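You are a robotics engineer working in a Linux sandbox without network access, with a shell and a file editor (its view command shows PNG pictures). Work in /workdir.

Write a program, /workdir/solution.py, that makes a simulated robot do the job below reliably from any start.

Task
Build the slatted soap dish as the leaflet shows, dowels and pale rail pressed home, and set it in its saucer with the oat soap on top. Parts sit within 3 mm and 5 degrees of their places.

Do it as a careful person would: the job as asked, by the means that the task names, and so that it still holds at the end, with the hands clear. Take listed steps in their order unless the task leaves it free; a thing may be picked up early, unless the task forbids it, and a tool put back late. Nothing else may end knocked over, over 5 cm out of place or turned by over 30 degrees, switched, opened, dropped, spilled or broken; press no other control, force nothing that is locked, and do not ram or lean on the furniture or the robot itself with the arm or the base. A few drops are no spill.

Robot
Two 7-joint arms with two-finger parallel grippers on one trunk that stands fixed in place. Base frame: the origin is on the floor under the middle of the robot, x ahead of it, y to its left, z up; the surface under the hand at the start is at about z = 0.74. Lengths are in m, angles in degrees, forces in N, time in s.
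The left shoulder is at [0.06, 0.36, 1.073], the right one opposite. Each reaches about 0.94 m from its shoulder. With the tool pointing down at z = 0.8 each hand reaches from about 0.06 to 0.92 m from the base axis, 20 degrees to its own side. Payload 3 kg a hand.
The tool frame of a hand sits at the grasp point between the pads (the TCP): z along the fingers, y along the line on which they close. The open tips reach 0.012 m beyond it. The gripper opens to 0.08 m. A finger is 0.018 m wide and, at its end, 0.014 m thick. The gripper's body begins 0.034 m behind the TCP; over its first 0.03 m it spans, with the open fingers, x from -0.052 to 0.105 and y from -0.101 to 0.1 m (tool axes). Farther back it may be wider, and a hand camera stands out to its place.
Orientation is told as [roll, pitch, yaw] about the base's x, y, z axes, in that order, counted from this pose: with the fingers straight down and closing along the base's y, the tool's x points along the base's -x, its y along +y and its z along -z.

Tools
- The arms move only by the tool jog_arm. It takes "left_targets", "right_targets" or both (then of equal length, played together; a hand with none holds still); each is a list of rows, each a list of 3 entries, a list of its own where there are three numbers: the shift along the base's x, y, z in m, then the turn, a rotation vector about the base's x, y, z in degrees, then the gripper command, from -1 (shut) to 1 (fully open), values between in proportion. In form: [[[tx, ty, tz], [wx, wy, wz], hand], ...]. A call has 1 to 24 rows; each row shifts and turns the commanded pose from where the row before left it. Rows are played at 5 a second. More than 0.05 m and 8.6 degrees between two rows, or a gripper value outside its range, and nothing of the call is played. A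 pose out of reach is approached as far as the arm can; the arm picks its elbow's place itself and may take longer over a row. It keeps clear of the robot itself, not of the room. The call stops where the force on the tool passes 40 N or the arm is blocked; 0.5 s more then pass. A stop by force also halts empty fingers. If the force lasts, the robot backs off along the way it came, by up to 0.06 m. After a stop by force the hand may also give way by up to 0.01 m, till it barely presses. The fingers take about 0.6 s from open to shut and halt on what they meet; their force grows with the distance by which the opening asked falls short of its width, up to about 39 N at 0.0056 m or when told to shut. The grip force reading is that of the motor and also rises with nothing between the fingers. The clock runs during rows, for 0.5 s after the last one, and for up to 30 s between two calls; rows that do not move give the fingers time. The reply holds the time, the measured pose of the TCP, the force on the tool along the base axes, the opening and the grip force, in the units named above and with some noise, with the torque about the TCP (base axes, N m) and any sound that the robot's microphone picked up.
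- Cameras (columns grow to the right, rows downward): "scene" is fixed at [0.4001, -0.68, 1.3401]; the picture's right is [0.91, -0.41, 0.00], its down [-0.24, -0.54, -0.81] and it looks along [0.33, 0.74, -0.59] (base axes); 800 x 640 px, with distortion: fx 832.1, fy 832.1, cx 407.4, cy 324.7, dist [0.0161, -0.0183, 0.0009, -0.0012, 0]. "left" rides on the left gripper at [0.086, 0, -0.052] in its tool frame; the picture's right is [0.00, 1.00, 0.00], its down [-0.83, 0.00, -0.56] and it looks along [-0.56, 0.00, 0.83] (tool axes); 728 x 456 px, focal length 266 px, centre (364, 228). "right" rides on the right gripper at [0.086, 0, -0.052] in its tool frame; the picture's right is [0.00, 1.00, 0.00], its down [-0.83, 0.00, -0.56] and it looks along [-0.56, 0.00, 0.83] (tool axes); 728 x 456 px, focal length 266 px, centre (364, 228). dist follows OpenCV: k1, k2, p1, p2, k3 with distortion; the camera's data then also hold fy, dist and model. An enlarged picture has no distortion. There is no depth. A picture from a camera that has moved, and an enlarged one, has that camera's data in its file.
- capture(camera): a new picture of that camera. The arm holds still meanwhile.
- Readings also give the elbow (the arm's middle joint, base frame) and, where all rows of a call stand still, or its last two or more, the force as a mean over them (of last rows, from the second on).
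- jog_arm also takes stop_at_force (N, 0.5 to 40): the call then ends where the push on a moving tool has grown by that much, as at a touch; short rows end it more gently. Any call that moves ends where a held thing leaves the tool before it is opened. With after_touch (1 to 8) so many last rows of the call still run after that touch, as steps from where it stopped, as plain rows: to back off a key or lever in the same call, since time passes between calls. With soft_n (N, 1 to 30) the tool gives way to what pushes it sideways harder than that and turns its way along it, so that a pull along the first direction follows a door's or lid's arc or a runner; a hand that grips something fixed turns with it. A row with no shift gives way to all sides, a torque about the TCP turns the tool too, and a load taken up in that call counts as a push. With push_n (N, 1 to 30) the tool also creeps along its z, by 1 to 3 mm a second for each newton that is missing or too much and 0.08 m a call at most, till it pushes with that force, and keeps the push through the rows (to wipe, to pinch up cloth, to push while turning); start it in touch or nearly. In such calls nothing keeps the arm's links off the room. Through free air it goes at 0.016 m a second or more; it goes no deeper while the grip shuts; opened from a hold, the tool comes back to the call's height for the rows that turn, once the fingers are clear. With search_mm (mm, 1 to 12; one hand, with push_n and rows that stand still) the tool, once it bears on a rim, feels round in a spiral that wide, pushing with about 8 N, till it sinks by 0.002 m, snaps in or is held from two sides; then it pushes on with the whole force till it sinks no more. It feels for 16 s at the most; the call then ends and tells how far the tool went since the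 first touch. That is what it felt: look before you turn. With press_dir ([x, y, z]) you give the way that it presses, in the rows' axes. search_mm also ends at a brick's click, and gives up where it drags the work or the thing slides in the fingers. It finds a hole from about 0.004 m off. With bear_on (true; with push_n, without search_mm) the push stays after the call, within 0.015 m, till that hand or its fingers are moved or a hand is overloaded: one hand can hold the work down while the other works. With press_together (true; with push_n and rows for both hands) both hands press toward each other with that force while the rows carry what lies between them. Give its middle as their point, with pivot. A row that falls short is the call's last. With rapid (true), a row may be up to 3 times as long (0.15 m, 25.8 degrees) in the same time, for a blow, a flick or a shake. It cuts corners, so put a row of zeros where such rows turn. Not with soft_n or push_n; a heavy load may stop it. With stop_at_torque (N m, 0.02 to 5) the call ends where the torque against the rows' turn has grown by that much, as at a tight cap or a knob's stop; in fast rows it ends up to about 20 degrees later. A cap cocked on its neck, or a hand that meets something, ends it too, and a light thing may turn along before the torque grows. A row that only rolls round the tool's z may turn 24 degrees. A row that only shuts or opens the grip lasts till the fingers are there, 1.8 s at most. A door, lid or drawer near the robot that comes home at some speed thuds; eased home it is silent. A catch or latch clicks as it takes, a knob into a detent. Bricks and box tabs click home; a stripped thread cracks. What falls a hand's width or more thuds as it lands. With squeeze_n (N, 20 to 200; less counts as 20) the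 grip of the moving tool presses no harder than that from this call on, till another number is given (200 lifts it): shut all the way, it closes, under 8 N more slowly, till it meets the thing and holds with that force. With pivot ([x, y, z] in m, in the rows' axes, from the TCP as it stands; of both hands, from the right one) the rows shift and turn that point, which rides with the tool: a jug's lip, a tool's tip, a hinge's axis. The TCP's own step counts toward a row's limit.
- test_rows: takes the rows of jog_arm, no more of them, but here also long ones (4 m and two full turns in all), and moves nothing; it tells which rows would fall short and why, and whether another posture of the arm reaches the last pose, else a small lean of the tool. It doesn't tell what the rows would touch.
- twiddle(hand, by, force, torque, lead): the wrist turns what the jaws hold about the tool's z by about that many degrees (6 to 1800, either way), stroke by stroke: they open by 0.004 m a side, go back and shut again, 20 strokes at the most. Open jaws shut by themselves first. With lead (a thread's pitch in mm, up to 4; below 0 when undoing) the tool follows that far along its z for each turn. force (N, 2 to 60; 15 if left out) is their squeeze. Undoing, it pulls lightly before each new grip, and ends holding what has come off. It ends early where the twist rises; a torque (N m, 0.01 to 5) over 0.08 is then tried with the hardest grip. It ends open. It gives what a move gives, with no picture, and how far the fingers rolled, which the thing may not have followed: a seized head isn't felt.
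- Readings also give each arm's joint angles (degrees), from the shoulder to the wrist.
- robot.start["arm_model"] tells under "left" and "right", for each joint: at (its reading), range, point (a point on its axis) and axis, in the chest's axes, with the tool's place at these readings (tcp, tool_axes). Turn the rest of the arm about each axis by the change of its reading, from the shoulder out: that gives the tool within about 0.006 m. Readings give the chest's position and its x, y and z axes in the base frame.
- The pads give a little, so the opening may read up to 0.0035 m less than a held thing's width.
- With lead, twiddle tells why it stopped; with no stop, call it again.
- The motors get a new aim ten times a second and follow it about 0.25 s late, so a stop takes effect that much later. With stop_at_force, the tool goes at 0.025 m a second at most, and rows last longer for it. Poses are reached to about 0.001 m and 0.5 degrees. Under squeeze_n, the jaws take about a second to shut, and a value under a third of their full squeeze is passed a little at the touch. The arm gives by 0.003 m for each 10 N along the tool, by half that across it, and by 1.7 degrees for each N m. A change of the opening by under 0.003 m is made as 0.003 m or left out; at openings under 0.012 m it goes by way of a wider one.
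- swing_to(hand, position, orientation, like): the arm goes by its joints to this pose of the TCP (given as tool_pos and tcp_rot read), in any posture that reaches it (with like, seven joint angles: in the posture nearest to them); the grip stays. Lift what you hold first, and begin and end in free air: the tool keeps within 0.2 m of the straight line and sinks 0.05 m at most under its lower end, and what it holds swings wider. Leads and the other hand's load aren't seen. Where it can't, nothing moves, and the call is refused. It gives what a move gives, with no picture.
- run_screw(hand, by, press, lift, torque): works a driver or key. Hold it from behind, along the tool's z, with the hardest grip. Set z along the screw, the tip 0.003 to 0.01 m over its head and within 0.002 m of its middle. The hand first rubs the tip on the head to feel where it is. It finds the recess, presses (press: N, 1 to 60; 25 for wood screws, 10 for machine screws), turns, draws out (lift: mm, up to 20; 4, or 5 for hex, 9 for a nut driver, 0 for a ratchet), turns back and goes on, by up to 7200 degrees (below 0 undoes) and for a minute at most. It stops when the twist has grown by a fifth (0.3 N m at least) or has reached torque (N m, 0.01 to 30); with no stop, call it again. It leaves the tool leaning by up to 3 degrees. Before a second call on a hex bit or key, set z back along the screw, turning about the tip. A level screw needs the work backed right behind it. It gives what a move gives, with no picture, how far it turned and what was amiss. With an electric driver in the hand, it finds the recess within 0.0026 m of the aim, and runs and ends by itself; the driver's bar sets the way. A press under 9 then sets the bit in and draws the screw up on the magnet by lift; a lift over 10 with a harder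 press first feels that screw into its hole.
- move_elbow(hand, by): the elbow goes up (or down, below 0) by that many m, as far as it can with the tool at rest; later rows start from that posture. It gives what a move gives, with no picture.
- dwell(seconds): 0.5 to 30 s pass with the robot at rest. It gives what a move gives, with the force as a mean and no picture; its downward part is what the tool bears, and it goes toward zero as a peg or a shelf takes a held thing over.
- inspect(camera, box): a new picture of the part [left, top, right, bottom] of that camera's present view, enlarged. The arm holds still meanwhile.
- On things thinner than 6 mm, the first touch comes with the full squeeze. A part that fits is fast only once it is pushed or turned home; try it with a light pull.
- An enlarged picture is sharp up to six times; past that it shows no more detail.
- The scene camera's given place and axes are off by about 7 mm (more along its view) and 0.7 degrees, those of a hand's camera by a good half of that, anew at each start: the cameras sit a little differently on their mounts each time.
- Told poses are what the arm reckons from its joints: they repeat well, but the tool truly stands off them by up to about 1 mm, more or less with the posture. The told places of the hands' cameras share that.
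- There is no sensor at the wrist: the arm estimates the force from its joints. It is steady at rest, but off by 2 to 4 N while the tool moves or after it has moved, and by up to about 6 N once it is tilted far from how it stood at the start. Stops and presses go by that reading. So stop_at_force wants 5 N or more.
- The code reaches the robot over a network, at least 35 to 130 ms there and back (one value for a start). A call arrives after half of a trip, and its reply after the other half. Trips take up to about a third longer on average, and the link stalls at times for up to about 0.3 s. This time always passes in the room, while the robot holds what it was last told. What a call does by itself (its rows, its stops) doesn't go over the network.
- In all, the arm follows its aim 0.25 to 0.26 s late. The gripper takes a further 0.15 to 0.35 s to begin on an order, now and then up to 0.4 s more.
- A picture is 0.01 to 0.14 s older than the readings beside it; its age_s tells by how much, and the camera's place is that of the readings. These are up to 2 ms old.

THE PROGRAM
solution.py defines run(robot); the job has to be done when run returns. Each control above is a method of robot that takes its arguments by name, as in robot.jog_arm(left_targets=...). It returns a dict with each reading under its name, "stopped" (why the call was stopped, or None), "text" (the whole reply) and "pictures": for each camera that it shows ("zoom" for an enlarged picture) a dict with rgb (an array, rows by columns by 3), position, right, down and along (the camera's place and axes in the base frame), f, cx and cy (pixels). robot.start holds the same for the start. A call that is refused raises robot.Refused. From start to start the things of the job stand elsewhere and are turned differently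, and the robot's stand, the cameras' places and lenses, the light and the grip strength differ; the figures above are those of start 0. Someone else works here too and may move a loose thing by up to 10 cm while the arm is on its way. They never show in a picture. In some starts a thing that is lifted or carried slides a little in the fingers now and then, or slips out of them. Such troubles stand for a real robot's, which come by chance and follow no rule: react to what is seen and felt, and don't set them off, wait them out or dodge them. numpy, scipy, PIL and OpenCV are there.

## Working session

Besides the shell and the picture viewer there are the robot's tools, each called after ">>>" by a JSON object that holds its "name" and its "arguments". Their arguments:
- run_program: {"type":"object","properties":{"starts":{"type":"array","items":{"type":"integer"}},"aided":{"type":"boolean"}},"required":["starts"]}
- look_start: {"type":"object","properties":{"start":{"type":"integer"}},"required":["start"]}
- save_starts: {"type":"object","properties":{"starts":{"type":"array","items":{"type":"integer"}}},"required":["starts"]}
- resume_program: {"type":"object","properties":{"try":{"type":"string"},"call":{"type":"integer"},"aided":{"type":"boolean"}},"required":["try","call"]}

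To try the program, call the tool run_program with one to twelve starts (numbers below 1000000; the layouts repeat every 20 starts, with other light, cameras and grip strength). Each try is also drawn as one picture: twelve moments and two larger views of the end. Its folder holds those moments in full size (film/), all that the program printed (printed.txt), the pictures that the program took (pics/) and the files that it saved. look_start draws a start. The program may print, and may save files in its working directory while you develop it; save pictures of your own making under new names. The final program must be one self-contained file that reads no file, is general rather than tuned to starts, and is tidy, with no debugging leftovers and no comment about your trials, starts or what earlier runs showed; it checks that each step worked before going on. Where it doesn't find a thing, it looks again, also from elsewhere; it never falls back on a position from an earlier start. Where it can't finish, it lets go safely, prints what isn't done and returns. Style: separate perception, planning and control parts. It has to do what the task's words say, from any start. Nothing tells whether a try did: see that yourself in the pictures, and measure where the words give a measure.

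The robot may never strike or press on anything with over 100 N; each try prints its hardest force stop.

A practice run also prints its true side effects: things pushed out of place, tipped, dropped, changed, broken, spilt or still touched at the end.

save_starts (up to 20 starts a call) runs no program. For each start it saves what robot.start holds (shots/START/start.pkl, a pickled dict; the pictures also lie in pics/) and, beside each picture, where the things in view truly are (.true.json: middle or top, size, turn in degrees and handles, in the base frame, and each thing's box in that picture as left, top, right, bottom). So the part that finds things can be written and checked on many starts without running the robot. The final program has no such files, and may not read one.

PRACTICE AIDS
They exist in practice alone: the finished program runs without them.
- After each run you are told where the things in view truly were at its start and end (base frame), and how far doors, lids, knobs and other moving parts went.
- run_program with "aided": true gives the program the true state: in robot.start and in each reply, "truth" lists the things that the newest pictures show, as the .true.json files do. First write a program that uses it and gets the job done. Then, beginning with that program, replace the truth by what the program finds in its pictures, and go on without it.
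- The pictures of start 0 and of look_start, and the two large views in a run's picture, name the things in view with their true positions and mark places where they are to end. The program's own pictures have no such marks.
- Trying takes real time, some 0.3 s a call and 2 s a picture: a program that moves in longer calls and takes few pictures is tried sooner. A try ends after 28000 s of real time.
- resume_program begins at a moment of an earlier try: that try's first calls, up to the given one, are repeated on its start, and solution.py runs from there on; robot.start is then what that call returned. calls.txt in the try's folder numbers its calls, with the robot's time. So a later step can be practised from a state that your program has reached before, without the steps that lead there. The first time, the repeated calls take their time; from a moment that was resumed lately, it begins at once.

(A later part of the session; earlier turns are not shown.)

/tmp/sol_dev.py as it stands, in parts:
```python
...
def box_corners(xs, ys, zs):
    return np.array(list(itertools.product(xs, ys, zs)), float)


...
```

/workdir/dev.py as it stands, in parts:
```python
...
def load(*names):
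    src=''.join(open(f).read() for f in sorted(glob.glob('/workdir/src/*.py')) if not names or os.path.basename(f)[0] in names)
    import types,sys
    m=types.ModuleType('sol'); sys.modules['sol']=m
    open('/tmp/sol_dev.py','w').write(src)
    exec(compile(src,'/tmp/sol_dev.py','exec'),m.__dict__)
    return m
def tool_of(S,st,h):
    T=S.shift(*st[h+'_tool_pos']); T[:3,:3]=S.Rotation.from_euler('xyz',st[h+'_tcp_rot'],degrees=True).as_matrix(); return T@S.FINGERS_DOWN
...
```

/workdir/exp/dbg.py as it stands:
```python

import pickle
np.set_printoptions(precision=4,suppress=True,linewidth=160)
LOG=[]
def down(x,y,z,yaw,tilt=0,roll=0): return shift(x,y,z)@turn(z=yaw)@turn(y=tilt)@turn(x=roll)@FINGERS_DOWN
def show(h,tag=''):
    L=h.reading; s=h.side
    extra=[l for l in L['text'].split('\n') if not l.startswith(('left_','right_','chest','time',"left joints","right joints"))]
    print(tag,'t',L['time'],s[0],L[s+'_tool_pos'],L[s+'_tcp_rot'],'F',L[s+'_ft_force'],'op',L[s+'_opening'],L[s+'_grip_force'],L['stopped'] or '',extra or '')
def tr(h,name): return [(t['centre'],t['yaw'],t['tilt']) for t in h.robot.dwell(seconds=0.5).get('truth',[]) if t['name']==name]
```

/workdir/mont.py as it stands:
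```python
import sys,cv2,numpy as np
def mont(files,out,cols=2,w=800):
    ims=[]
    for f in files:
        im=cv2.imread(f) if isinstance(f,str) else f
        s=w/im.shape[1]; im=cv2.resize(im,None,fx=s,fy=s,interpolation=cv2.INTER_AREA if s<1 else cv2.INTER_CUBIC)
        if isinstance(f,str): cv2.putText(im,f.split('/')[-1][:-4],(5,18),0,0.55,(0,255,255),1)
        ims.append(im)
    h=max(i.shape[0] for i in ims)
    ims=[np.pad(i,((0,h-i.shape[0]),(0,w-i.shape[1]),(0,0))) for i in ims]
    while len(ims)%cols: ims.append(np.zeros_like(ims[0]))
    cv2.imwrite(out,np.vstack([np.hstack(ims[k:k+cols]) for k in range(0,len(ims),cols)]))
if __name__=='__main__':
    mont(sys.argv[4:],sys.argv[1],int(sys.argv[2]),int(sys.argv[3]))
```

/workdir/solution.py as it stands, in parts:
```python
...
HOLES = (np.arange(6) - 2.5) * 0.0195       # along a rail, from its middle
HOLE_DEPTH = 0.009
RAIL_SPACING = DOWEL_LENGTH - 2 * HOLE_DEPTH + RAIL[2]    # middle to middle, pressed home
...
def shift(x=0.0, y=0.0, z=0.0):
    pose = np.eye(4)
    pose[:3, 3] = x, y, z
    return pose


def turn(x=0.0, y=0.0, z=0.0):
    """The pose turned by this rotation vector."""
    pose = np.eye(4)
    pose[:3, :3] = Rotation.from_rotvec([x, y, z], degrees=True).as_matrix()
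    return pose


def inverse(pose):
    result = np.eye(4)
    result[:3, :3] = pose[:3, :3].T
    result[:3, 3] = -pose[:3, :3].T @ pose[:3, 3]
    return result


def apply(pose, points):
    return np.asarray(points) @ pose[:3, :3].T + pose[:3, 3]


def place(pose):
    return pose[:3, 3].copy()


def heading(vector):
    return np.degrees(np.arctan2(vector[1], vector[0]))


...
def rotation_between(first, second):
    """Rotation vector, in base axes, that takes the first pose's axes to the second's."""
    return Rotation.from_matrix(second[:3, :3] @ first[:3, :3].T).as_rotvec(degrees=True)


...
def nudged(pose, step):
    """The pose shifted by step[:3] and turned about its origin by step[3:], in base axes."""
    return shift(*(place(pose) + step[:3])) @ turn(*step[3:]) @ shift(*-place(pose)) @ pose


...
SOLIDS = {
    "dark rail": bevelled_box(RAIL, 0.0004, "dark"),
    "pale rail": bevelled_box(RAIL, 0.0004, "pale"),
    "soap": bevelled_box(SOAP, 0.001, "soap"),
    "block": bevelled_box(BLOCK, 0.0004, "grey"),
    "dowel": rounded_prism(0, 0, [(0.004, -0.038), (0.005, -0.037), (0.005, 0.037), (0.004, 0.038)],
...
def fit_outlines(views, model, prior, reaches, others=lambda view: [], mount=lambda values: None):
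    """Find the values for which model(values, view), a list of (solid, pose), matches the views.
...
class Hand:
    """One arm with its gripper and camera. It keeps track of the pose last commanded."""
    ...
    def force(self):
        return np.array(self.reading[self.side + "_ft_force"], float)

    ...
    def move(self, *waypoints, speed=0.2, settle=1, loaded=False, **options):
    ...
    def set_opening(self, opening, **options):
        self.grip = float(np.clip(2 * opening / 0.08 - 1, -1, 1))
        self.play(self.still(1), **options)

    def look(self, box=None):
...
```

View /workdir/v/a.png

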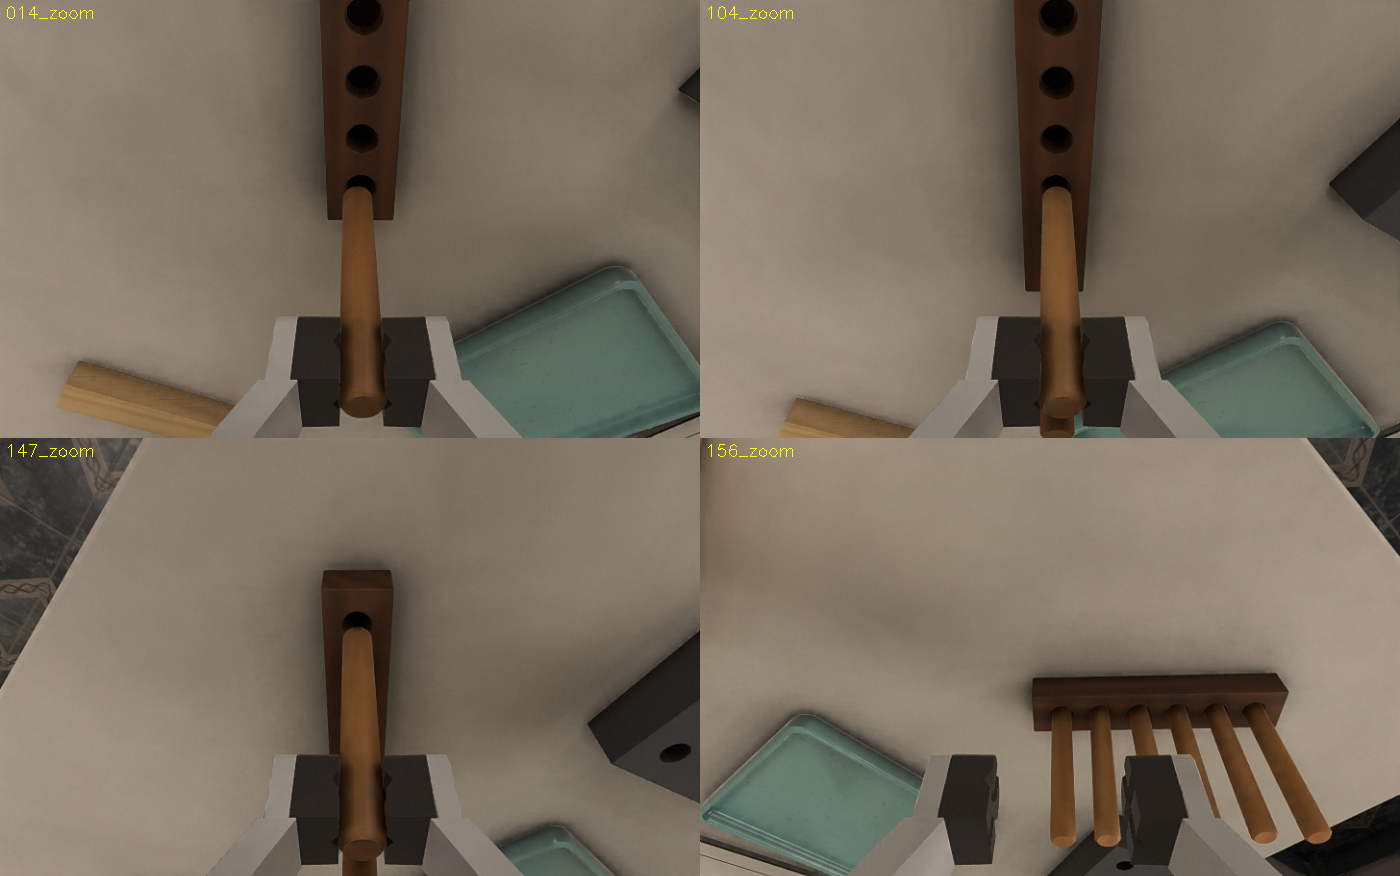

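```bash
cd /workdir; tail -3 runs/006_start0/calls.txt; cat > exp/e3.py <<'E'
def dowels(L,rail,v):
    out=[]
    base=[rail@shift(h,0,0.0075-0.009) for h in HOLES]
    model=lambda p,view:[(SOLIDS['dowel'],b@turn(p[3*i],p[3*i+1],0)@shift(z=0.038+p[3*i+2])) for i,b in enumerate(base)]
    f=fit_outlines(v,model,[2,2,.003]*6,(.004,.002,.001,.0007),others=lambda view:[(SOLIDS['dark rail'],rail)])
    print('dowels',(f.values.reshape(6,3)*[1,1,1000]).round(1).tolist(),f.support.round(2))
def survey(L,rail):
    c=place(rail); yaw=heading(rail[:3,0]); vs=[]
    for y in (yaw-90,yaw-180):
        L.move(down(c[0],c[1],0.89,y),settle=2); vs.append(L.look([150,90,578,358]))
    f=fit_outlines(vs,lambda p,view:[(SOLIDS['dark rail'],nudged(rail,[p[0],p[1],0,0,0,p[2]]))],[.003,.003,2],(.004,.002,.001),others=lambda view:[(SOLIDS['dowel'],rail@shift(h,0,.0365)) for h in HOLES])
    rail=nudged(rail,[*f.values[:2],0,0,0,f.values[2]]); dowels(L,rail,vs); print([t[2] for t in sorted(tr(L,'slat dowel'),reverse=True)])
    return rail
def run(robot):
    L,R=Hand(robot,'left'),Hand(robot,'right')
    L.mount=np.array([-0.0028,0.0022,-0.0022,0.1817,0.0599,-0.0114])
    rail=shift(0.509,-0.008,0.7475)@turn(z=132)
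    L.move(shift(z=.04)@L.aim)
    rail=survey(L,rail); yaw=heading(rail[:3,0])-180
    # press the proud dowel with closed tips
    h=apply(rail,[HOLES[3],0,0]); L.set_opening(0)
    L.move(down(h[0],h[1],.85,yaw),down(h[0],h[1],.84,yaw)); a=L.aim
    for i in range(12):
        e=place(a)-place(L.pose); e[2]=-0.002
        L.move(shift(*e)@L.aim,speed=0.02,settle=1,loaded=True); show(L,'tip')
        if L.force[2]>28: break
    L.move(shift(z=.05)@a); L.set_opening(0.03)
    # waggle dowel 1
    h=apply(rail,[HOLES[1],0,0])
    L.move(down(h[0],h[1],.85,yaw),down(h[0],h[1],.816,yaw),speed=.08); L.set_opening(0); show(L,'grip')
    for d in (0.001,0.001,0.001,-0.001):
        L.move(shift(*(rail[:3,0]*d))@L.aim,speed=0.02,loaded=True); show(L,'wag')
    L.set_opening(0.03); L.move(shift(z=.06)@L.aim)
    rail=survey(L,rail); print(rail)
E
cat src/*.py exp/dbg.py exp/e3.py > solution.py
```

```text
127 197.6 s jog_arm
128 197.7 s inspect
129 198.8 s dwell
```

>>> {"name": "resume_program", "arguments": {"try": "006_start0", "call": 129, "aided": true}}

```text
start 0: the program ran to its end; ended at 245 s after 33 calls; force stops 0; side effects: none; picture: runs/007_start0/film.png
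truly, at the start (base frame, m): drip saucer middle [0.709, -0.082, 0.746], turned -97.0 degrees; dark rail middle [0.507, -0.008, 0.747], turned 131.0 degrees; oat soap middle [0.706, -0.255, 0.753], turned 127.0 degrees; slat dowel middle [0.605, 0.112, 0.783], turned 103.0 degrees; slat dowel middle [0.613, 0.073, 0.783], turned 103.0 degrees; slat dowel middle [0.644, 0.121, 0.783], turned 103.0 degrees; slat dowel middle [0.652, 0.082, 0.783], turned 103.0 degrees; slat dowel middle [0.683, 0.13, 0.783], turned 103.0 degrees; slat dowel middle [0.692, 0.091, 0.783], turned 103.0 degrees; pale rail middle [0.571, -0.235, 0.747], turned 12.0 degrees; dowel block middle [0.648, 0.102, 0.752], turned -77.0 degrees; rose lip balm middle [0.555, -0.482, 0.776], turned -125.0 degrees; honey lip balm middle [0.605, -0.482, 0.776], turned -25.0 degrees; mint lip balm middle [0.555, -0.528, 0.776], turned -75.0 degrees; honey lip balm middle [0.655, -0.482, 0.776], turned -100.0 degrees; mint lip balm middle [0.605, -0.528, 0.776], turned -150.0 degrees
truly, at the end (base frame, m): drip saucer middle [0.709, -0.082, 0.746], turned -97.0 degrees; dark rail middle [0.508, -0.006, 0.747], turned 132.0 degrees; oat soap middle [0.706, -0.255, 0.753], turned 127.0 degrees; slat dowel middle [0.529, -0.029, 0.784], turned 102.0 degrees; slat dowel middle [0.541, -0.043, 0.784], turned 102.0 degrees; slat dowel middle [0.502, 0.001, 0.784], turned 102.0 degrees; slat dowel middle [0.515, -0.014, 0.784], turned 103.0 degrees; slat dowel middle [0.476, 0.03, 0.784], turned 102.0 degrees; slat dowel middle [0.489, 0.015, 0.784], turned 103.0 degrees; pale rail middle [0.571, -0.235, 0.747], turned 12.0 degrees; dowel block middle [0.648, 0.102, 0.752], turned -77.0 degrees; rose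 lip balm middle [0.555, -0.482, 0.776], turned -125.0 degrees; mint lip balm middle [0.555, -0.528, 0.776], turned -75.0 degrees; honey lip balm middle [0.605, -0.482, 0.776], turned -25.0 degrees; mint lip balm middle [0.605, -0.528, 0.776], turned -150.0 degrees; leaflet middle [0.9, -0.118, 0.873], turned -88.0 degrees
dowels [[0.2, -1.0, 0.1], [-0.2, -2.7, 0.8], [1.7, -1.1, -2.3], [-0.1, -1.7, 4.9], [-0.4, -1.7, 0.9], [0.0, -1.0, 0.8]] [0.88 1.   0.93 0.77 1.   0.97]
[1, 3, 1, 2, 2, 1]
tip t 211.6 l [0.503, -0.0002, 0.8386] [0.0, -0.1, -48.2] F [-0.1, -0.3, 2.7] op 0.0 30.4  
tip t 212.8 l [0.5032, -0.0004, 0.8385] [0.0, -0.2, -48.2] F [-0.8, 0.2, 6.4] op 0.0 30.2  
tip t 214.0 l [0.5032, -0.0007, 0.8385] [0.1, -0.3, -48.2] F [-0.6, 0.3, 10.1] op 0.0 31.0  
tip t 215.2 l [0.5033, -0.0005, 0.8384] [0.1, -0.5, -48.2] F [-0.1, -0.4, 14.1] op 0.0 30.5  
tip t 216.4 l [0.503, -0.0001, 0.8384] [0.1, -0.6, -48.2] F [0.7, -0.3, 17.8] op 0.0 30.3  
tip t 217.6 l [0.5034, -0.0003, 0.8382] [0.1, -0.7, -48.2] F [0.8, -0.1, 21.6] op 0.0 29.8  
tip t 218.8 l [0.5022, 0.0006, 0.8357] [0.1, -0.6, -48.2] F [1.9, -1.0, 19.4] op 0.0 30.2  
tip t 220.1 l [0.5037, -0.0005, 0.8347] [0.1, -0.7, -48.2] F [0.3, 0.3, 21.5] op 0.0 30.7  ['heard: snap']
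tip t 221.3 l [0.5029, -0.0004, 0.8345] [0.2, -0.8, -48.2] F [0.8, 1.0, 24.7] op 0.0 30.4  
tip t 222.5 l [0.5027, -0.0003, 0.8345] [0.2, -0.9, -48.2] F [0.4, 1.5, 28.9] op 0.0 30.1  
grip t 228.7 l [0.5291, -0.0297, 0.8163] [0.0, 0.0, -48.6] F [0.1, -0.4, 0.9] op 0.0092 39.6  
wag t 229.9 l [0.5286, -0.0292, 0.8163] [0.0, 0.0, -48.6] F [0.1, 0.1, 0.8] op 0.0092 38.9  
wag t 231.1 l [0.5283, -0.0279, 0.8163] [0.0, 0.0, -48.6] F [1.2, -0.4, 0.0] op 0.0092 39.2  
wag t 232.3 l [0.5273, -0.0275, 0.8164] [0.0, 0.0, -48.6] F [1.2, 0.0, 0.1] op 0.0092 39.3  
wag t 233.6 l [0.5281, -0.0278, 0.8162] [0.0, 0.0, -48.7] F [0.2, 0.8, 0.1] op 0.0092 38.3  
dowels [[0.0, -0.9, 0.1], [-0.4, -2.6, 0.6], [-0.1, -0.8, 0.0], [-0.2, -0.2, -0.0], [-0.3, -1.4, 0.1], [0.1, -0.6, 0.1]] [1.   1.   1.   1.   0.99 1.  ]
[1, 3, 1, 0, 2, 1]
[[-0.6674 -0.7447  0.      0.5086]
 [ 0.7447 -0.6674  0.     -0.0056]
 [ 0.      0.      1.      0.7475]
 [ 0.      0.      0.      1.    ]]
```

```bash
cd /workdir; d=$(ls -d runs/* | tail -1); echo $d; head -4 $d/printed.txt | cut -c1-300
```

```text
runs/007_start0
dowels [[0.2, -1.0, 0.1], [-0.2, -2.7, 0.8], [1.7, -1.1, -2.3], [-0.1, -1.7, 4.9], [-0.4, -1.7, 0.9], [0.0, -1.0, 0.8]] [0.88 1.   0.93 0.77 1.   0.97]
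[1, 3, 1, 2, 2, 1]
tip t 211.6 l [0.503, -0.0002, 0.8386] [0.0, -0.1, -48.2] F [-0.1, -0.3, 2.7] op 0.0 30.4  
tip t 212.8 l [0.5032, -0.0004, 0.8385] [0.0, -0.2, -48.2] F [-0.8, 0.2, 6.4] op 0.0 30.2  
```

```bash
cd /workdir; cat > t2.py <<'E'
from dev import *
from mont import mont
S=load(); globals().update(S.__dict__)
boxes=[((-.022,.022),(-.102,.102),(-.105,-.034)),((-.052,-.02),(-.02,.02),(-.095,-.05)),((.07,.106),(-.022,.022),(-.085,-.04)),((-.046,.046),(-.046,.046),(-.16,-.095))]
out=[]
for i,h in((17,'left'),(17,'right'),(2,'right'),(16,'right'),(1,'left'),(7,'right')):
    d=pickle.load(open(f'shots/{i}/start.pkl','rb')); p=d['pictures']['scene']; T=tool_of(S,d,h)
    R=np.column_stack([p['right'],p['down'],p['along']])
    def pr(X):
        q=(X-p['position'])@R; return cv2.projectPoints(q,np.zeros(3),np.zeros(3),np.array([[p['f'],0,p['cx']],[0,p['fy'],p['cy']],[0,0,1]]),p['dist'])[0][:,0]
    k=3; im=cv2.resize(p['rgb'][:,:,::-1],None,fx=k,fy=k,interpolation=cv2.INTER_CUBIC); A=[]
    for b in boxes+[((-.009,.009),(.04,.054),(-.008,.012)),((-.009,.009),(-.054,-.04),(-.008,.012))]:
        c=box_corners(*b); u=pr(apply(T,c))*k; A.append(u)
        for a in range(8):
            for e in range(a):
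                if bin(a^e).count('1')==1: cv2.line(im,tuple(u[a].astype(int)),tuple(u[e].astype(int)),(0,0,255),1)
    A=np.vstack(A); l,t=np.maximum(A.min(0)-40,0).astype(int); r,b=(A.max(0)+40).astype(int); out.append(im[t:b,l:r])
mont(out,'v/a.png',3,450)
E
python3 t2.py
```

```text
(no output)
```

View /workdir/v/a.png

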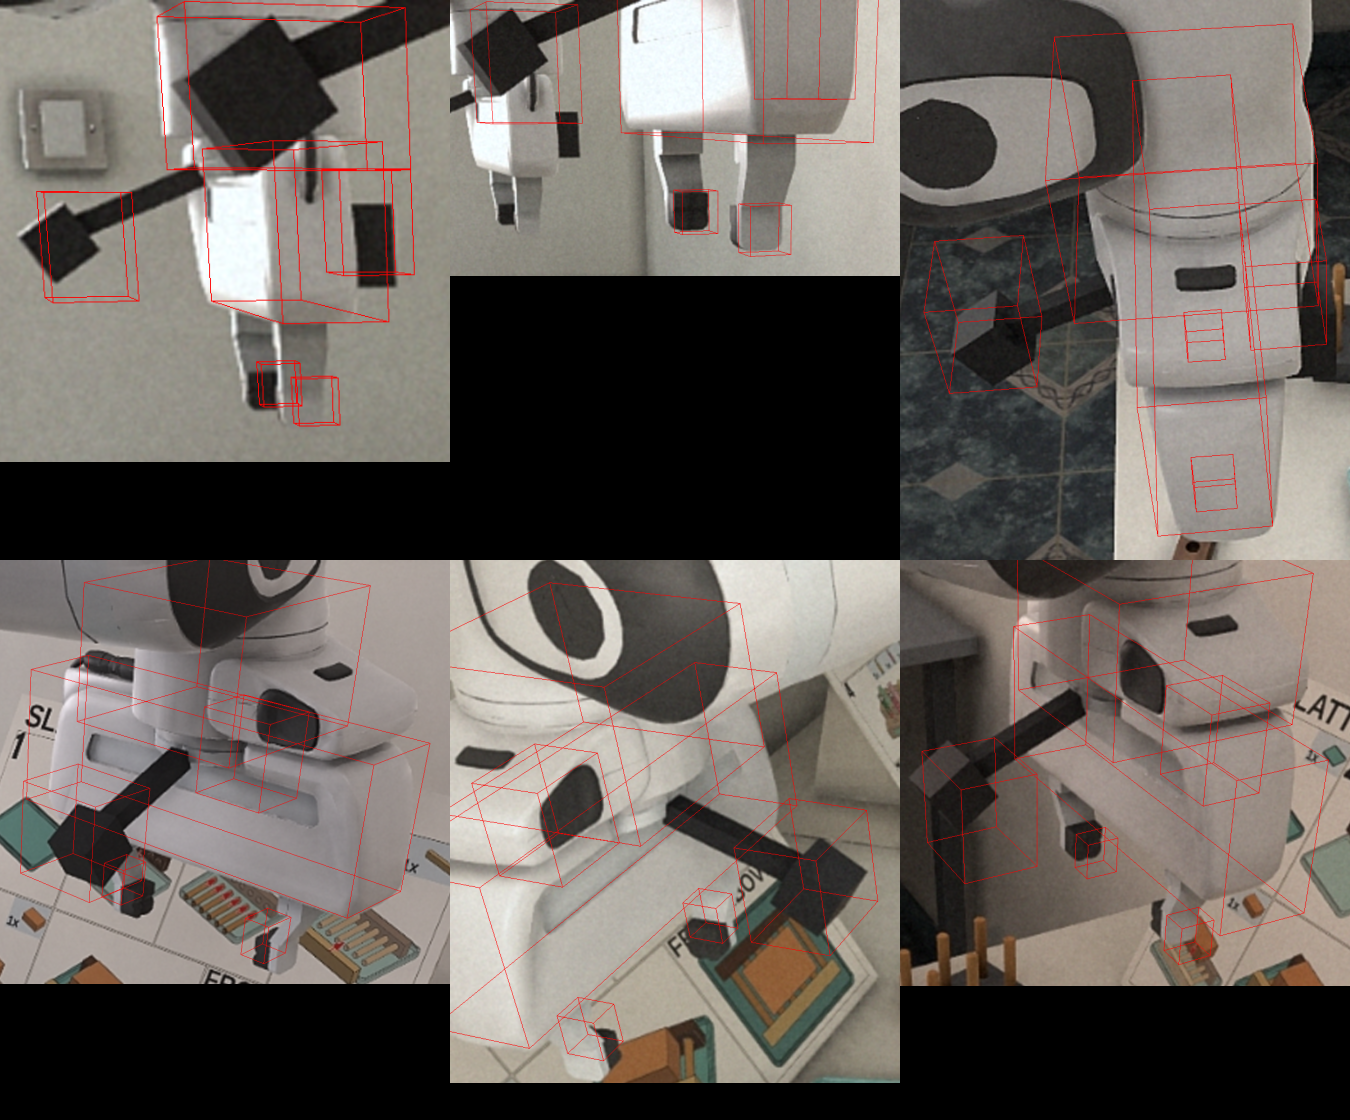

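```bash
cd /workdir; cat > exp/e4.py <<'E'
def press(h,limit=36,depth=0.014):
    line=h.pose; h.aim=line; f0=h.force[2]; out=[]
    radial=place(line)-[0.06,0.36*h.sign,0]; radial[2]=0; radial/=np.linalg.norm(radial)
    snap=False
    for i in range(40):
        e=place(line)-place(h.pose); F=h.force[2]-f0
        step=min(0.002,max(0.0005,(limit-F)*0.0004))
        d=np.r_[0.8*e[:2],-step]-radial*0.1*step*(F>2)
        h.move(nudged(h.aim,np.r_[d,0.7*rotation_between(h.pose,line)]),speed=0.02,settle=0,loaded=True)
        e=(place(h.pose)-place(line))*1000; F=h.force[2]-f0
        s='snap' in h.reading['text']; out.append(f"{e[2]:.1f}:{F:.0f}({e[0]:.1f},{e[1]:.1f}){'S'*s}")
        if snap and F>sf+4 or F>limit-1 or -e[2]>depth*1000: break
        if s and not snap: snap=True; sf=F
    print(' '.join(out)); return line
def unload(h,line):
    p=h.pose; sunk=place(h.aim)[2]-place(p)[2]
    h.move(shift(z=place(p)[2]-place(line)[2]-0.001)@line,speed=0.04,loaded=True); show(h,'unloaded')
def dowels(L,rail,v):
    base=[rail@shift(h,0,0.0075-0.009) for h in HOLES]
    model=lambda p,view:[(SOLIDS['dowel'],b@turn(p[3*i],p[3*i+1],0)@shift(z=0.038+p[3*i+2])) for i,b in enumerate(base)]
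    f=fit_outlines(v,model,[2,2,.003]*6,(.004,.002,.001,.0007),others=lambda view:[(SOLIDS['dark rail'],rail)])
    print('dowels',(f.values.reshape(6,3)*[1,1,1000]).round(1).tolist(),f.support.round(2))
def flat(v,name,P,others=[]):
    f=fit_outlines(v,lambda p,view:[(SOLIDS[name],nudged(P,[p[0],p[1],0,0,0,p[2]]))],[.003,.003,2],(.005,.002,.001),others=lambda view:others)
    print(name,f.values*[1000,1000,1],f.quality); return nudged(P,[*f.values[:2],0,0,0,f.values[2]])
def run(robot):
    L,R=Hand(robot,'left'),Hand(robot,'right')
    L.mount=np.array([-0.0028,0.0022,-0.0022,0.1817,0.0599,-0.0114])
    R.move(down(0.38,-0.5,1.08,0)); L.set_opening(0.026)
    yaw=-48.6
    D=[(0.613,0.073),(0.605,0.112),(0.652,0.082),(0.644,0.121),(0.692,0.091),(0.683,0.13)]
    dow=[(SOLIDS['dowel'],shift(x,y,0.783)) for x,y in D]
    placed=[]; rail=shift(0.507,-0.0066,0.7475)@turn(z=131.4)
    for k in range(6):
        x,y=D[k]
        L.move(down(x,y,0.90,yaw),down(x,y,0.85,yaw),settle=2)
        v=L.look()
        f=fit_outlines([v],lambda p,view:[(SOLIDS['dowel'],nudged(dow[k][1],[p[0],p[1],0,p[2],p[3],0]))],[.003,.003,.3,.3],(.004,.002,.001),others=lambda view:dow[k+1:]+[(SOLIDS['block'],shift(.648,.102,.752)@turn(z=13))])
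        x+=f.values[0];y+=f.values[1]
        L.move(down(x,y,0.84,yaw),down(x,y,0.807,yaw),speed=0.08)
        L.set_opening(0)
        held=inverse(L.pose)@shift(x,y,0.783)
        L.move(down(x,y,0.85,yaw),speed=0.06,settle=0)
        h=apply(rail,[HOLES[k],0.02,0.0075])
        L.move(down(x,y,0.90,yaw),down(h[0],h[1],0.90,yaw),down(h[0],h[1],0.755+0.062+0.01,yaw),settle=2)
        for it in range(2):
            v=L.look([150,110,578,378]); T=L.pose
            model=lambda p,view:[(SOLIDS['dowel'],T@nudged(held,[p[0],p[1],p[2],p[3],p[4],0])),(SOLIDS['dark rail'],nudged(rail,[p[5],p[6],0,0,0,p[7]]))]
            f=fit_outlines([v],model,([.002,.0005,.002,.3,1] if it==0 else [.0003,.0003,.0003,.2,.2])+[.003,.003,2],(.003,.0015,.0007),others=lambda view:placed)
            print('held',f.values*[1e3,1e3,1e3,1,1,1e3,1e3,1],f.support)
            (_,dw),(_,rail)=model(f.values,v); held=inverse(T)@dw
            goal=rail@shift(HOLES[k],0,0.0075+0.038+(0.004 if it==0 else 0.001)); goal[:3,:3]=down(0,0,0,yaw)[:3,:3]@held[:3,:3]
            L.move(goal@inverse(held),speed=0.03,settle=2)
        line=press(L); unload(L,line)
        L.set_opening(0.026)
        L.move(shift(z=0.05)@L.aim,speed=0.08)
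        placed.append((SOLIDS['dowel'],rail@shift(HOLES[k],0,0.0365)))
    c=place(rail); L.set_opening(0.045)
    L.move(down(c[0],c[1],0.89,yaw+90),settle=2); v=L.look([150,90,578,358])
    rail=flat([v],'dark rail',rail,placed); dowels(L,rail,[v]); print([t[2] for t in sorted(tr(L,'slat dowel'),reverse=True)]); print(rail[:3].tolist())
    pale=shift(0.571,-0.234,0.7475)@turn(z=12)
    L.move(down(0.571,-0.234,0.89,12),down(0.571,-0.234,0.81,12),settle=2); pale=flat([L.look()],'pale rail',pale)
    c=place(pale); L.move(down(c[0],c[1],0.79,heading(pale[:3,0])),down(c[0],c[1],0.755,heading(pale[:3,0])),speed=.08); L.set_opening(0); show(L,'grip')
    held=inverse(L.pose)@pale
    L.move(shift(z=.14)@L.aim); c=apply(rail,[0,0.04,0]); L.move(down(c[0],c[1],0.895,yaw),down(c[0],c[1],0.85,yaw),settle=2)
    for it in range(2):
        v=L.look(); T=L.pose
        model=lambda p,view:[(SOLIDS['pale rail'],T@nudged(held,p[:6])),(SOLIDS['dark rail'],nudged(rail,[p[6],p[7],0,0,0,p[8]]))]+[(SOLIDS['dowel'],nudged(rail,[p[6],p[7],0,0,0,p[8]])@shift(h,0,.0365)) for h in HOLES]
        f=fit_outlines([v],model,[.002,.0005,.002,.3,1,.3]+([.003,.003,2] if it==0 else [.001,.001,.2]),(.003,.0015,.0007))
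        print('held',f.values*[1e3,1e3,1e3,1,1,1,1e3,1e3,1],f.support.round(2),f.seen.round(2))
        m=model(f.values,v); rail=m[1][1]; held=inverse(T)@m[0][1]
        goal=rail@shift(z=RAIL_SPACING+HOLE_DEPTH+(0.004 if it==0 else 0.001))@turn(z=180)
        L.move(goal@inverse(held),speed=0.03,settle=2)
    line=press(L); unload(L,line); print(held[:3].tolist(),rail[:3].tolist())
    L.look(); print(tr(L,'pale rail'),tr(L,'dark rail'))
E
cat src/*.py exp/dbg.py exp/e4.py > solution.py
```

```text
(no output)
```

>>> {"name": "run_program", "arguments": {"starts": [0], "aided": true}}

```text
start 0: the program ran to its end; ended at 217 s after 172 calls; force stops 0; side effects: dish pale is still touched; picture: runs/008_start0/film.png
truly, at the start (base frame, m): drip saucer middle [0.709, -0.082, 0.746], turned -97.0 degrees; dark rail middle [0.507, -0.008, 0.747], turned 131.0 degrees; oat soap middle [0.706, -0.255, 0.753], turned 127.0 degrees; slat dowel middle [0.605, 0.112, 0.783], turned 103.0 degrees; slat dowel middle [0.613, 0.073, 0.783], turned 103.0 degrees; slat dowel middle [0.644, 0.121, 0.783], turned 103.0 degrees; slat dowel middle [0.652, 0.082, 0.783], turned 103.0 degrees; slat dowel middle [0.683, 0.13, 0.783], turned 103.0 degrees; slat dowel middle [0.692, 0.091, 0.783], turned 103.0 degrees; pale rail middle [0.571, -0.235, 0.747], turned 12.0 degrees; dowel block middle [0.648, 0.102, 0.752], turned -77.0 degrees; rose lip balm middle [0.555, -0.482, 0.776], turned -125.0 degrees; honey lip balm middle [0.605, -0.482, 0.776], turned -25.0 degrees; mint lip balm middle [0.555, -0.528, 0.776], turned -75.0 degrees; honey lip balm middle [0.655, -0.482, 0.776], turned -100.0 degrees; mint lip balm middle [0.605, -0.528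, 0.776], turned -150.0 degrees
truly, at the end (base frame, m): drip saucer middle [0.709, -0.082, 0.746], turned -97.0 degrees; dark rail middle [0.507, -0.006, 0.747], turned 130.0 degrees; oat soap middle [0.706, -0.255, 0.753], turned 127.0 degrees; slat dowel middle [0.526, -0.029, 0.784], turned 99.0 degrees; slat dowel middle [0.538, -0.044, 0.784], turned 98.0 degrees; slat dowel middle [0.501, 0.001, 0.784], turned 95.0 degrees; slat dowel middle [0.514, -0.014, 0.784], turned 97.0 degrees; slat dowel middle [0.476, 0.031, 0.784], turned 96.0 degrees; slat dowel middle [0.489, 0.016, 0.784], turned 97.0 degrees; pale rail middle [0.507, -0.006, 0.821], turned -50.0 degrees; dowel block middle [0.649, 0.102, 0.752], turned -77.0 degrees; rose lip balm middle [0.555, -0.482, 0.776], turned -125.0 degrees; mint lip balm middle [0.555, -0.528, 0.776], turned -75.0 degrees; honey lip balm middle [0.605, -0.482, 0.776], turned -25.0 degrees; mint lip balm middle [0.605, -0.528, 0.776], turned -150.0 degrees; leaflet middle [0.9, -0.118, 0.873], turned -88.0 degrees
0.1179  0.5416 -0.0297 -0.3476] [0.9844 0.9733]
held [ 0.2545 -0.2049  0.1779  0.0362  0.0686 -0.2307 -0.0482  0.0554] [1. 1.]
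-0.7:3(-1.0,-0.3) -2.1:6(0.6,-0.4) -2.7:8(-0.2,-0.1) -3.6:12(-0.3,-0.1) -4.1:14(-0.1,0.0) -4.6:16(0.2,-0.3) -6.5:17(0.1,-0.3) -7.7:19(0.3,-0.2)S -8.9:20(0.2,0.3) -9.0:24(0.0,0.0)
unloaded t 147.4 l [0.4886, 0.0153, 0.8077] [-0.1, -0.1, -48.6] F [-0.6, 0.4, 4.3] op 0.0098 38.7  
held [ 0.0825  0.9171 -1.3464 -0.3195 -0.0539 -0.2763  0.0265 -0.4073] [1. 1.]
held [-0.0839 -0.1901 -0.0436 -0.0145 -0.0166 -0.0855  0.0287  0.0317] [1. 1.]
-1.7:3(0.3,0.0) -2.5:4(-0.5,0.4) -3.4:6(-0.3,-0.1) -4.2:9(-0.2,-0.1) -4.9:12(-0.3,-0.1) -6.3:16(-0.1,0.0) -7.7:16(0.1,-0.1) -9.6:16(0.4,0.1)S -9.6:20(0.3,-0.4) -9.7:24(0.2,-0.3)
unloaded t 176.6 l [0.4762, 0.0305, 0.8073] [0.0, -0.1, -48.7] F [0.6, -2.1, 3.6] op 0.0098 39.0  
dark rail [ 0.071   1.2286 -0.264 ] 1.0
dowels [[-0.0, -0.2, -0.1], [-0.3, -0.2, 0.2], [-0.3, -0.2, 0.4], [-0.2, -0.2, 0.3], [0.1, -0.4, -0.1], [0.1, -0.1, -0.3]] [1. 1. 1. 1. 1. 1.]
[0, 0, 0, 0, 1, 0]
[[-0.6433823199244569, -0.765545028335123, 0.0, 0.5074377724532412], [0.7655450283351227, -0.643382319924457, 0.0, -0.005529102768865572], [0.0, 0.0, 0.9999999999999999, 0.7475]]
pale rail [0.6187 0.1604 0.0597] 0.95
grip t 192.6 l [0.5722, -0.2336, 0.7556] [-0.3, 0.1, 12.0] F [-0.1, -1.3, 3.0] op 0.0244 38.9  
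held [ 0.7554  0.3661 -0.5643  0.0047 -0.0281 -0.0991  0.2283 -0.348  -0.1279] [1.   0.4  1.   1.   1.   1.   0.99 0.93] [0.83 0.29 0.01 0.06 0.25 0.3  0.54 0.71]
held [-0.0633 -0.2865  0.1046  0.0033 -0.1132  0.0441 -0.5999  0.1906 -0.0017] [0.91 1.   0.   0.   0.   0.   0.   1.  ] [0.83 0.32 0.   0.   0.   0.   0.   0.11]
-2.8:0(0.1,0.0) -3.6:1(-0.1,0.0) -6.2:1(0.0,0.1) -8.4:0(-0.1,0.1) -8.7:2(0.0,0.0) -8.8:7(0.0,-0.1) -8.8:11(0.0,-0.3) -8.9:15(0.2,-0.2) -9.3:18(0.4,-0.2) -9.6:21(0.1,-0.4)S -9.6:26(0.1,-0.4)
unloaded t 214.7 l [0.5081, -0.0068, 0.8286] [-0.1, 0.5, -50.7] F [-0.4, -0.7, 4.6] op 0.0246 39.1  
[[-0.9999891246318826, 0.0020152882058996043, 0.004205856798492017, 0.0012963585333949923], [0.0019938422991466693, 0.9999850222931181, -0.005097036621295858, 8.42995981226169e-06], [-0.004216065802189641, -0.005088595373957303, -0.9999781652547586, 0.00764184618608299]] [[-0.6416484825984228, -0.7669988427495456, 0.0, 0.5070661203297101], [0.7669988427495452, -0.6416484825984228, 0.0, -0.005686472133686188], [0.0, 0.0, 0.9999999999999999, 0.7475]]
[([0.507, -0.006, 0.821], -50.0, 0)] [([0.507, -0.006, 0.747], 130.0, 0)]
```

```bash
cd /workdir; d=$(ls -d runs/* | tail -1); echo $d; head -26 $d/printed.txt | cut -c1-330; tail -1 $d/calls.txt; python3 mont.py v/a.png 2 700 $(ls $d/pics/*.png | tail -6)
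```

```text
runs/008_start0
held [-0.0458 -0.066  -0.6087  0.127  -0.1916  0.5135 -0.3234 -0.0059] [1.     0.9868]
held [ 0.0876  0.3018  0.0315 -0.0403  0.0196 -0.1072  0.2639 -0.0301] [1. 1.]
-2.0:1(0.2,-0.1) -3.2:4(0.1,-0.1) -4.2:6(0.2,-0.1) -4.6:9(0.0,-0.1) -5.3:11(0.1,-0.2) -6.2:14(0.1,-0.5) -6.6:17(0.1,-0.2) -8.0:16(0.2,-0.2) -9.4:16(0.4,-0.3)S -10.4:19(0.2,-0.5) -10.4:22(0.1,-0.3)
unloaded t 30.5 l [0.5397, -0.0439, 0.8081] [0.0, -0.1, -48.5] F [-2.0, 0.3, 4.2] op 0.0098 39.4  
held [ 1.0511 -0.0239 -0.6836 -0.064   0.1038  0.0941 -0.2646 -0.1528] [0.9848 1.    ]
held [-0.1127  0.1936 -0.0977 -0.0111 -0.0329 -0.047   0.3339  0.0161] [1. 1.]
-1.2:2(0.1,0.1) -2.2:4(0.1,-0.1) -2.8:6(0.2,-0.3) -3.7:10(0.2,-0.3) -4.2:12(0.2,-0.5) -4.7:13(0.0,0.1) -5.3:18(0.3,-0.2) -7.2:17(0.1,-0.3) -9.4:17(0.2,-0.5)S -9.4:21(0.3,-0.4) -9.4:22(0.3,-0.3)
unloaded t 59.9 l [0.5269, -0.0299, 0.8082] [0.3, -0.1, -48.7] F [0.4, -0.6, 4.9] op 0.0098 39.0  
held [ 0.6349 -0.2959 -1.0465 -0.0117  0.1049  0.2825 -0.4728 -0.0821] [1. 1.]
held [-0.0939 -0.138  -0.0661  0.0414 -0.0246  0.0695  0.0608  0.0471] [1. 1.]
-1.5:2(0.3,-0.1) -2.3:4(0.1,0.2) -2.8:6(0.0,-0.3) -3.4:7(-0.1,0.3) -4.4:11(0.0,-0.2) -5.1:13(0.1,-0.5) -6.1:13(0.2,0.0) -8.5:14(0.3,0.0)S -9.0:15(0.2,-0.3) -9.0:20(0.3,-0.5)
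unloaded t 88.4 l [0.5137, -0.0146, 0.8078] [0.2, -0.3, -48.3] F [-1.0, 0.2, 4.7] op 0.0098 38.9  
held [ 1.4105  1.0322 -1.1375 -0.1327  0.0775 -0.4896  0.3724 -0.2492] [1. 1.]
held [ 0.0645 -0.2185  0.0487  0.0439  0.0184  0.1019 -0.1051  0.0332] [1. 1.]
-1.0:3(0.1,0.2) -1.4:4(0.2,0.1) -2.6:8(0.0,-0.1) -3.0:10(0.0,0.2) -3.4:13(0.1,0.1) -4.2:16(0.2,-0.1) -4.5:17(0.1,-0.7) -6.9:17(-0.1,-0.4) -7.9:19(0.4,-0.4)S -8.8:22(0.4,-0.3) -8.8:26(0.3,-0.2)
unloaded t 118.3 l [0.5022, -0.0008, 0.8082] [-0.1, -0.3, -48.5] F [-0.6, -1.0, 4.6] op 0.0098 39.4  
held [ 0.1255 -0.5332 -1.0126  0.1333 -0.1179  0.5416 -0.0297 -0.3476] [0.9844 0.9733]
held [ 0.2545 -0.2049  0.1779  0.0362  0.0686 -0.2307 -0.0482  0.0554] [1. 1.]
-0.7:3(-1.0,-0.3) -2.1:6(0.6,-0.4) -2.7:8(-0.2,-0.1) -3.6:12(-0.3,-0.1) -4.1:14(-0.1,0.0) -4.6:16(0.2,-0.3) -6.5:17(0.1,-0.3) -7.7:19(0.3,-0.2)S -8.9:20(0.2,0.3) -9.0:24(0.0,0.0)
unloaded t 147.4 l [0.4886, 0.0153, 0.8077] [-0.1, -0.1, -48.6] F [-0.6, 0.4, 4.3] op 0.0098 38.7  
held [ 0.0825  0.9171 -1.3464 -0.3195 -0.0539 -0.2763  0.0265 -0.4073] [1. 1.]
held [-0.0839 -0.1901 -0.0436 -0.0145 -0.0166 -0.0855  0.0287  0.0317] [1. 1.]
-1.7:3(0.3,0.0) -2.5:4(-0.5,0.4) -3.4:6(-0.3,-0.1) -4.2:9(-0.2,-0.1) -4.9:12(-0.3,-0.1) -6.3:16(-0.1,0.0) -7.7:16(0.1,-0.1) -9.6:16(0.4,0.1)S -9.6:20(0.3,-0.4) -9.7:24(0.2,-0.3)
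unloaded t 176.6 l [0.4762, 0.0305, 0.8073] [0.0, -0.1, -48.7] F [0.6, -2.1, 3.6] op 0.0098 39.0  
dark rail [ 0.071   1.2286 -0.264 ] 1.0
dowels [[-0.0, -0.2, -0.1], [-0.3, -0.2, 0.2], [-0.3, -0.2, 0.4], [-0.2, -0.2, 0.3], [0.1, -0.4, -0.1], [0.1, -0.1, -0.3]] [1. 1. 1. 1. 1. 1.]
172 217.0 s dwell
```

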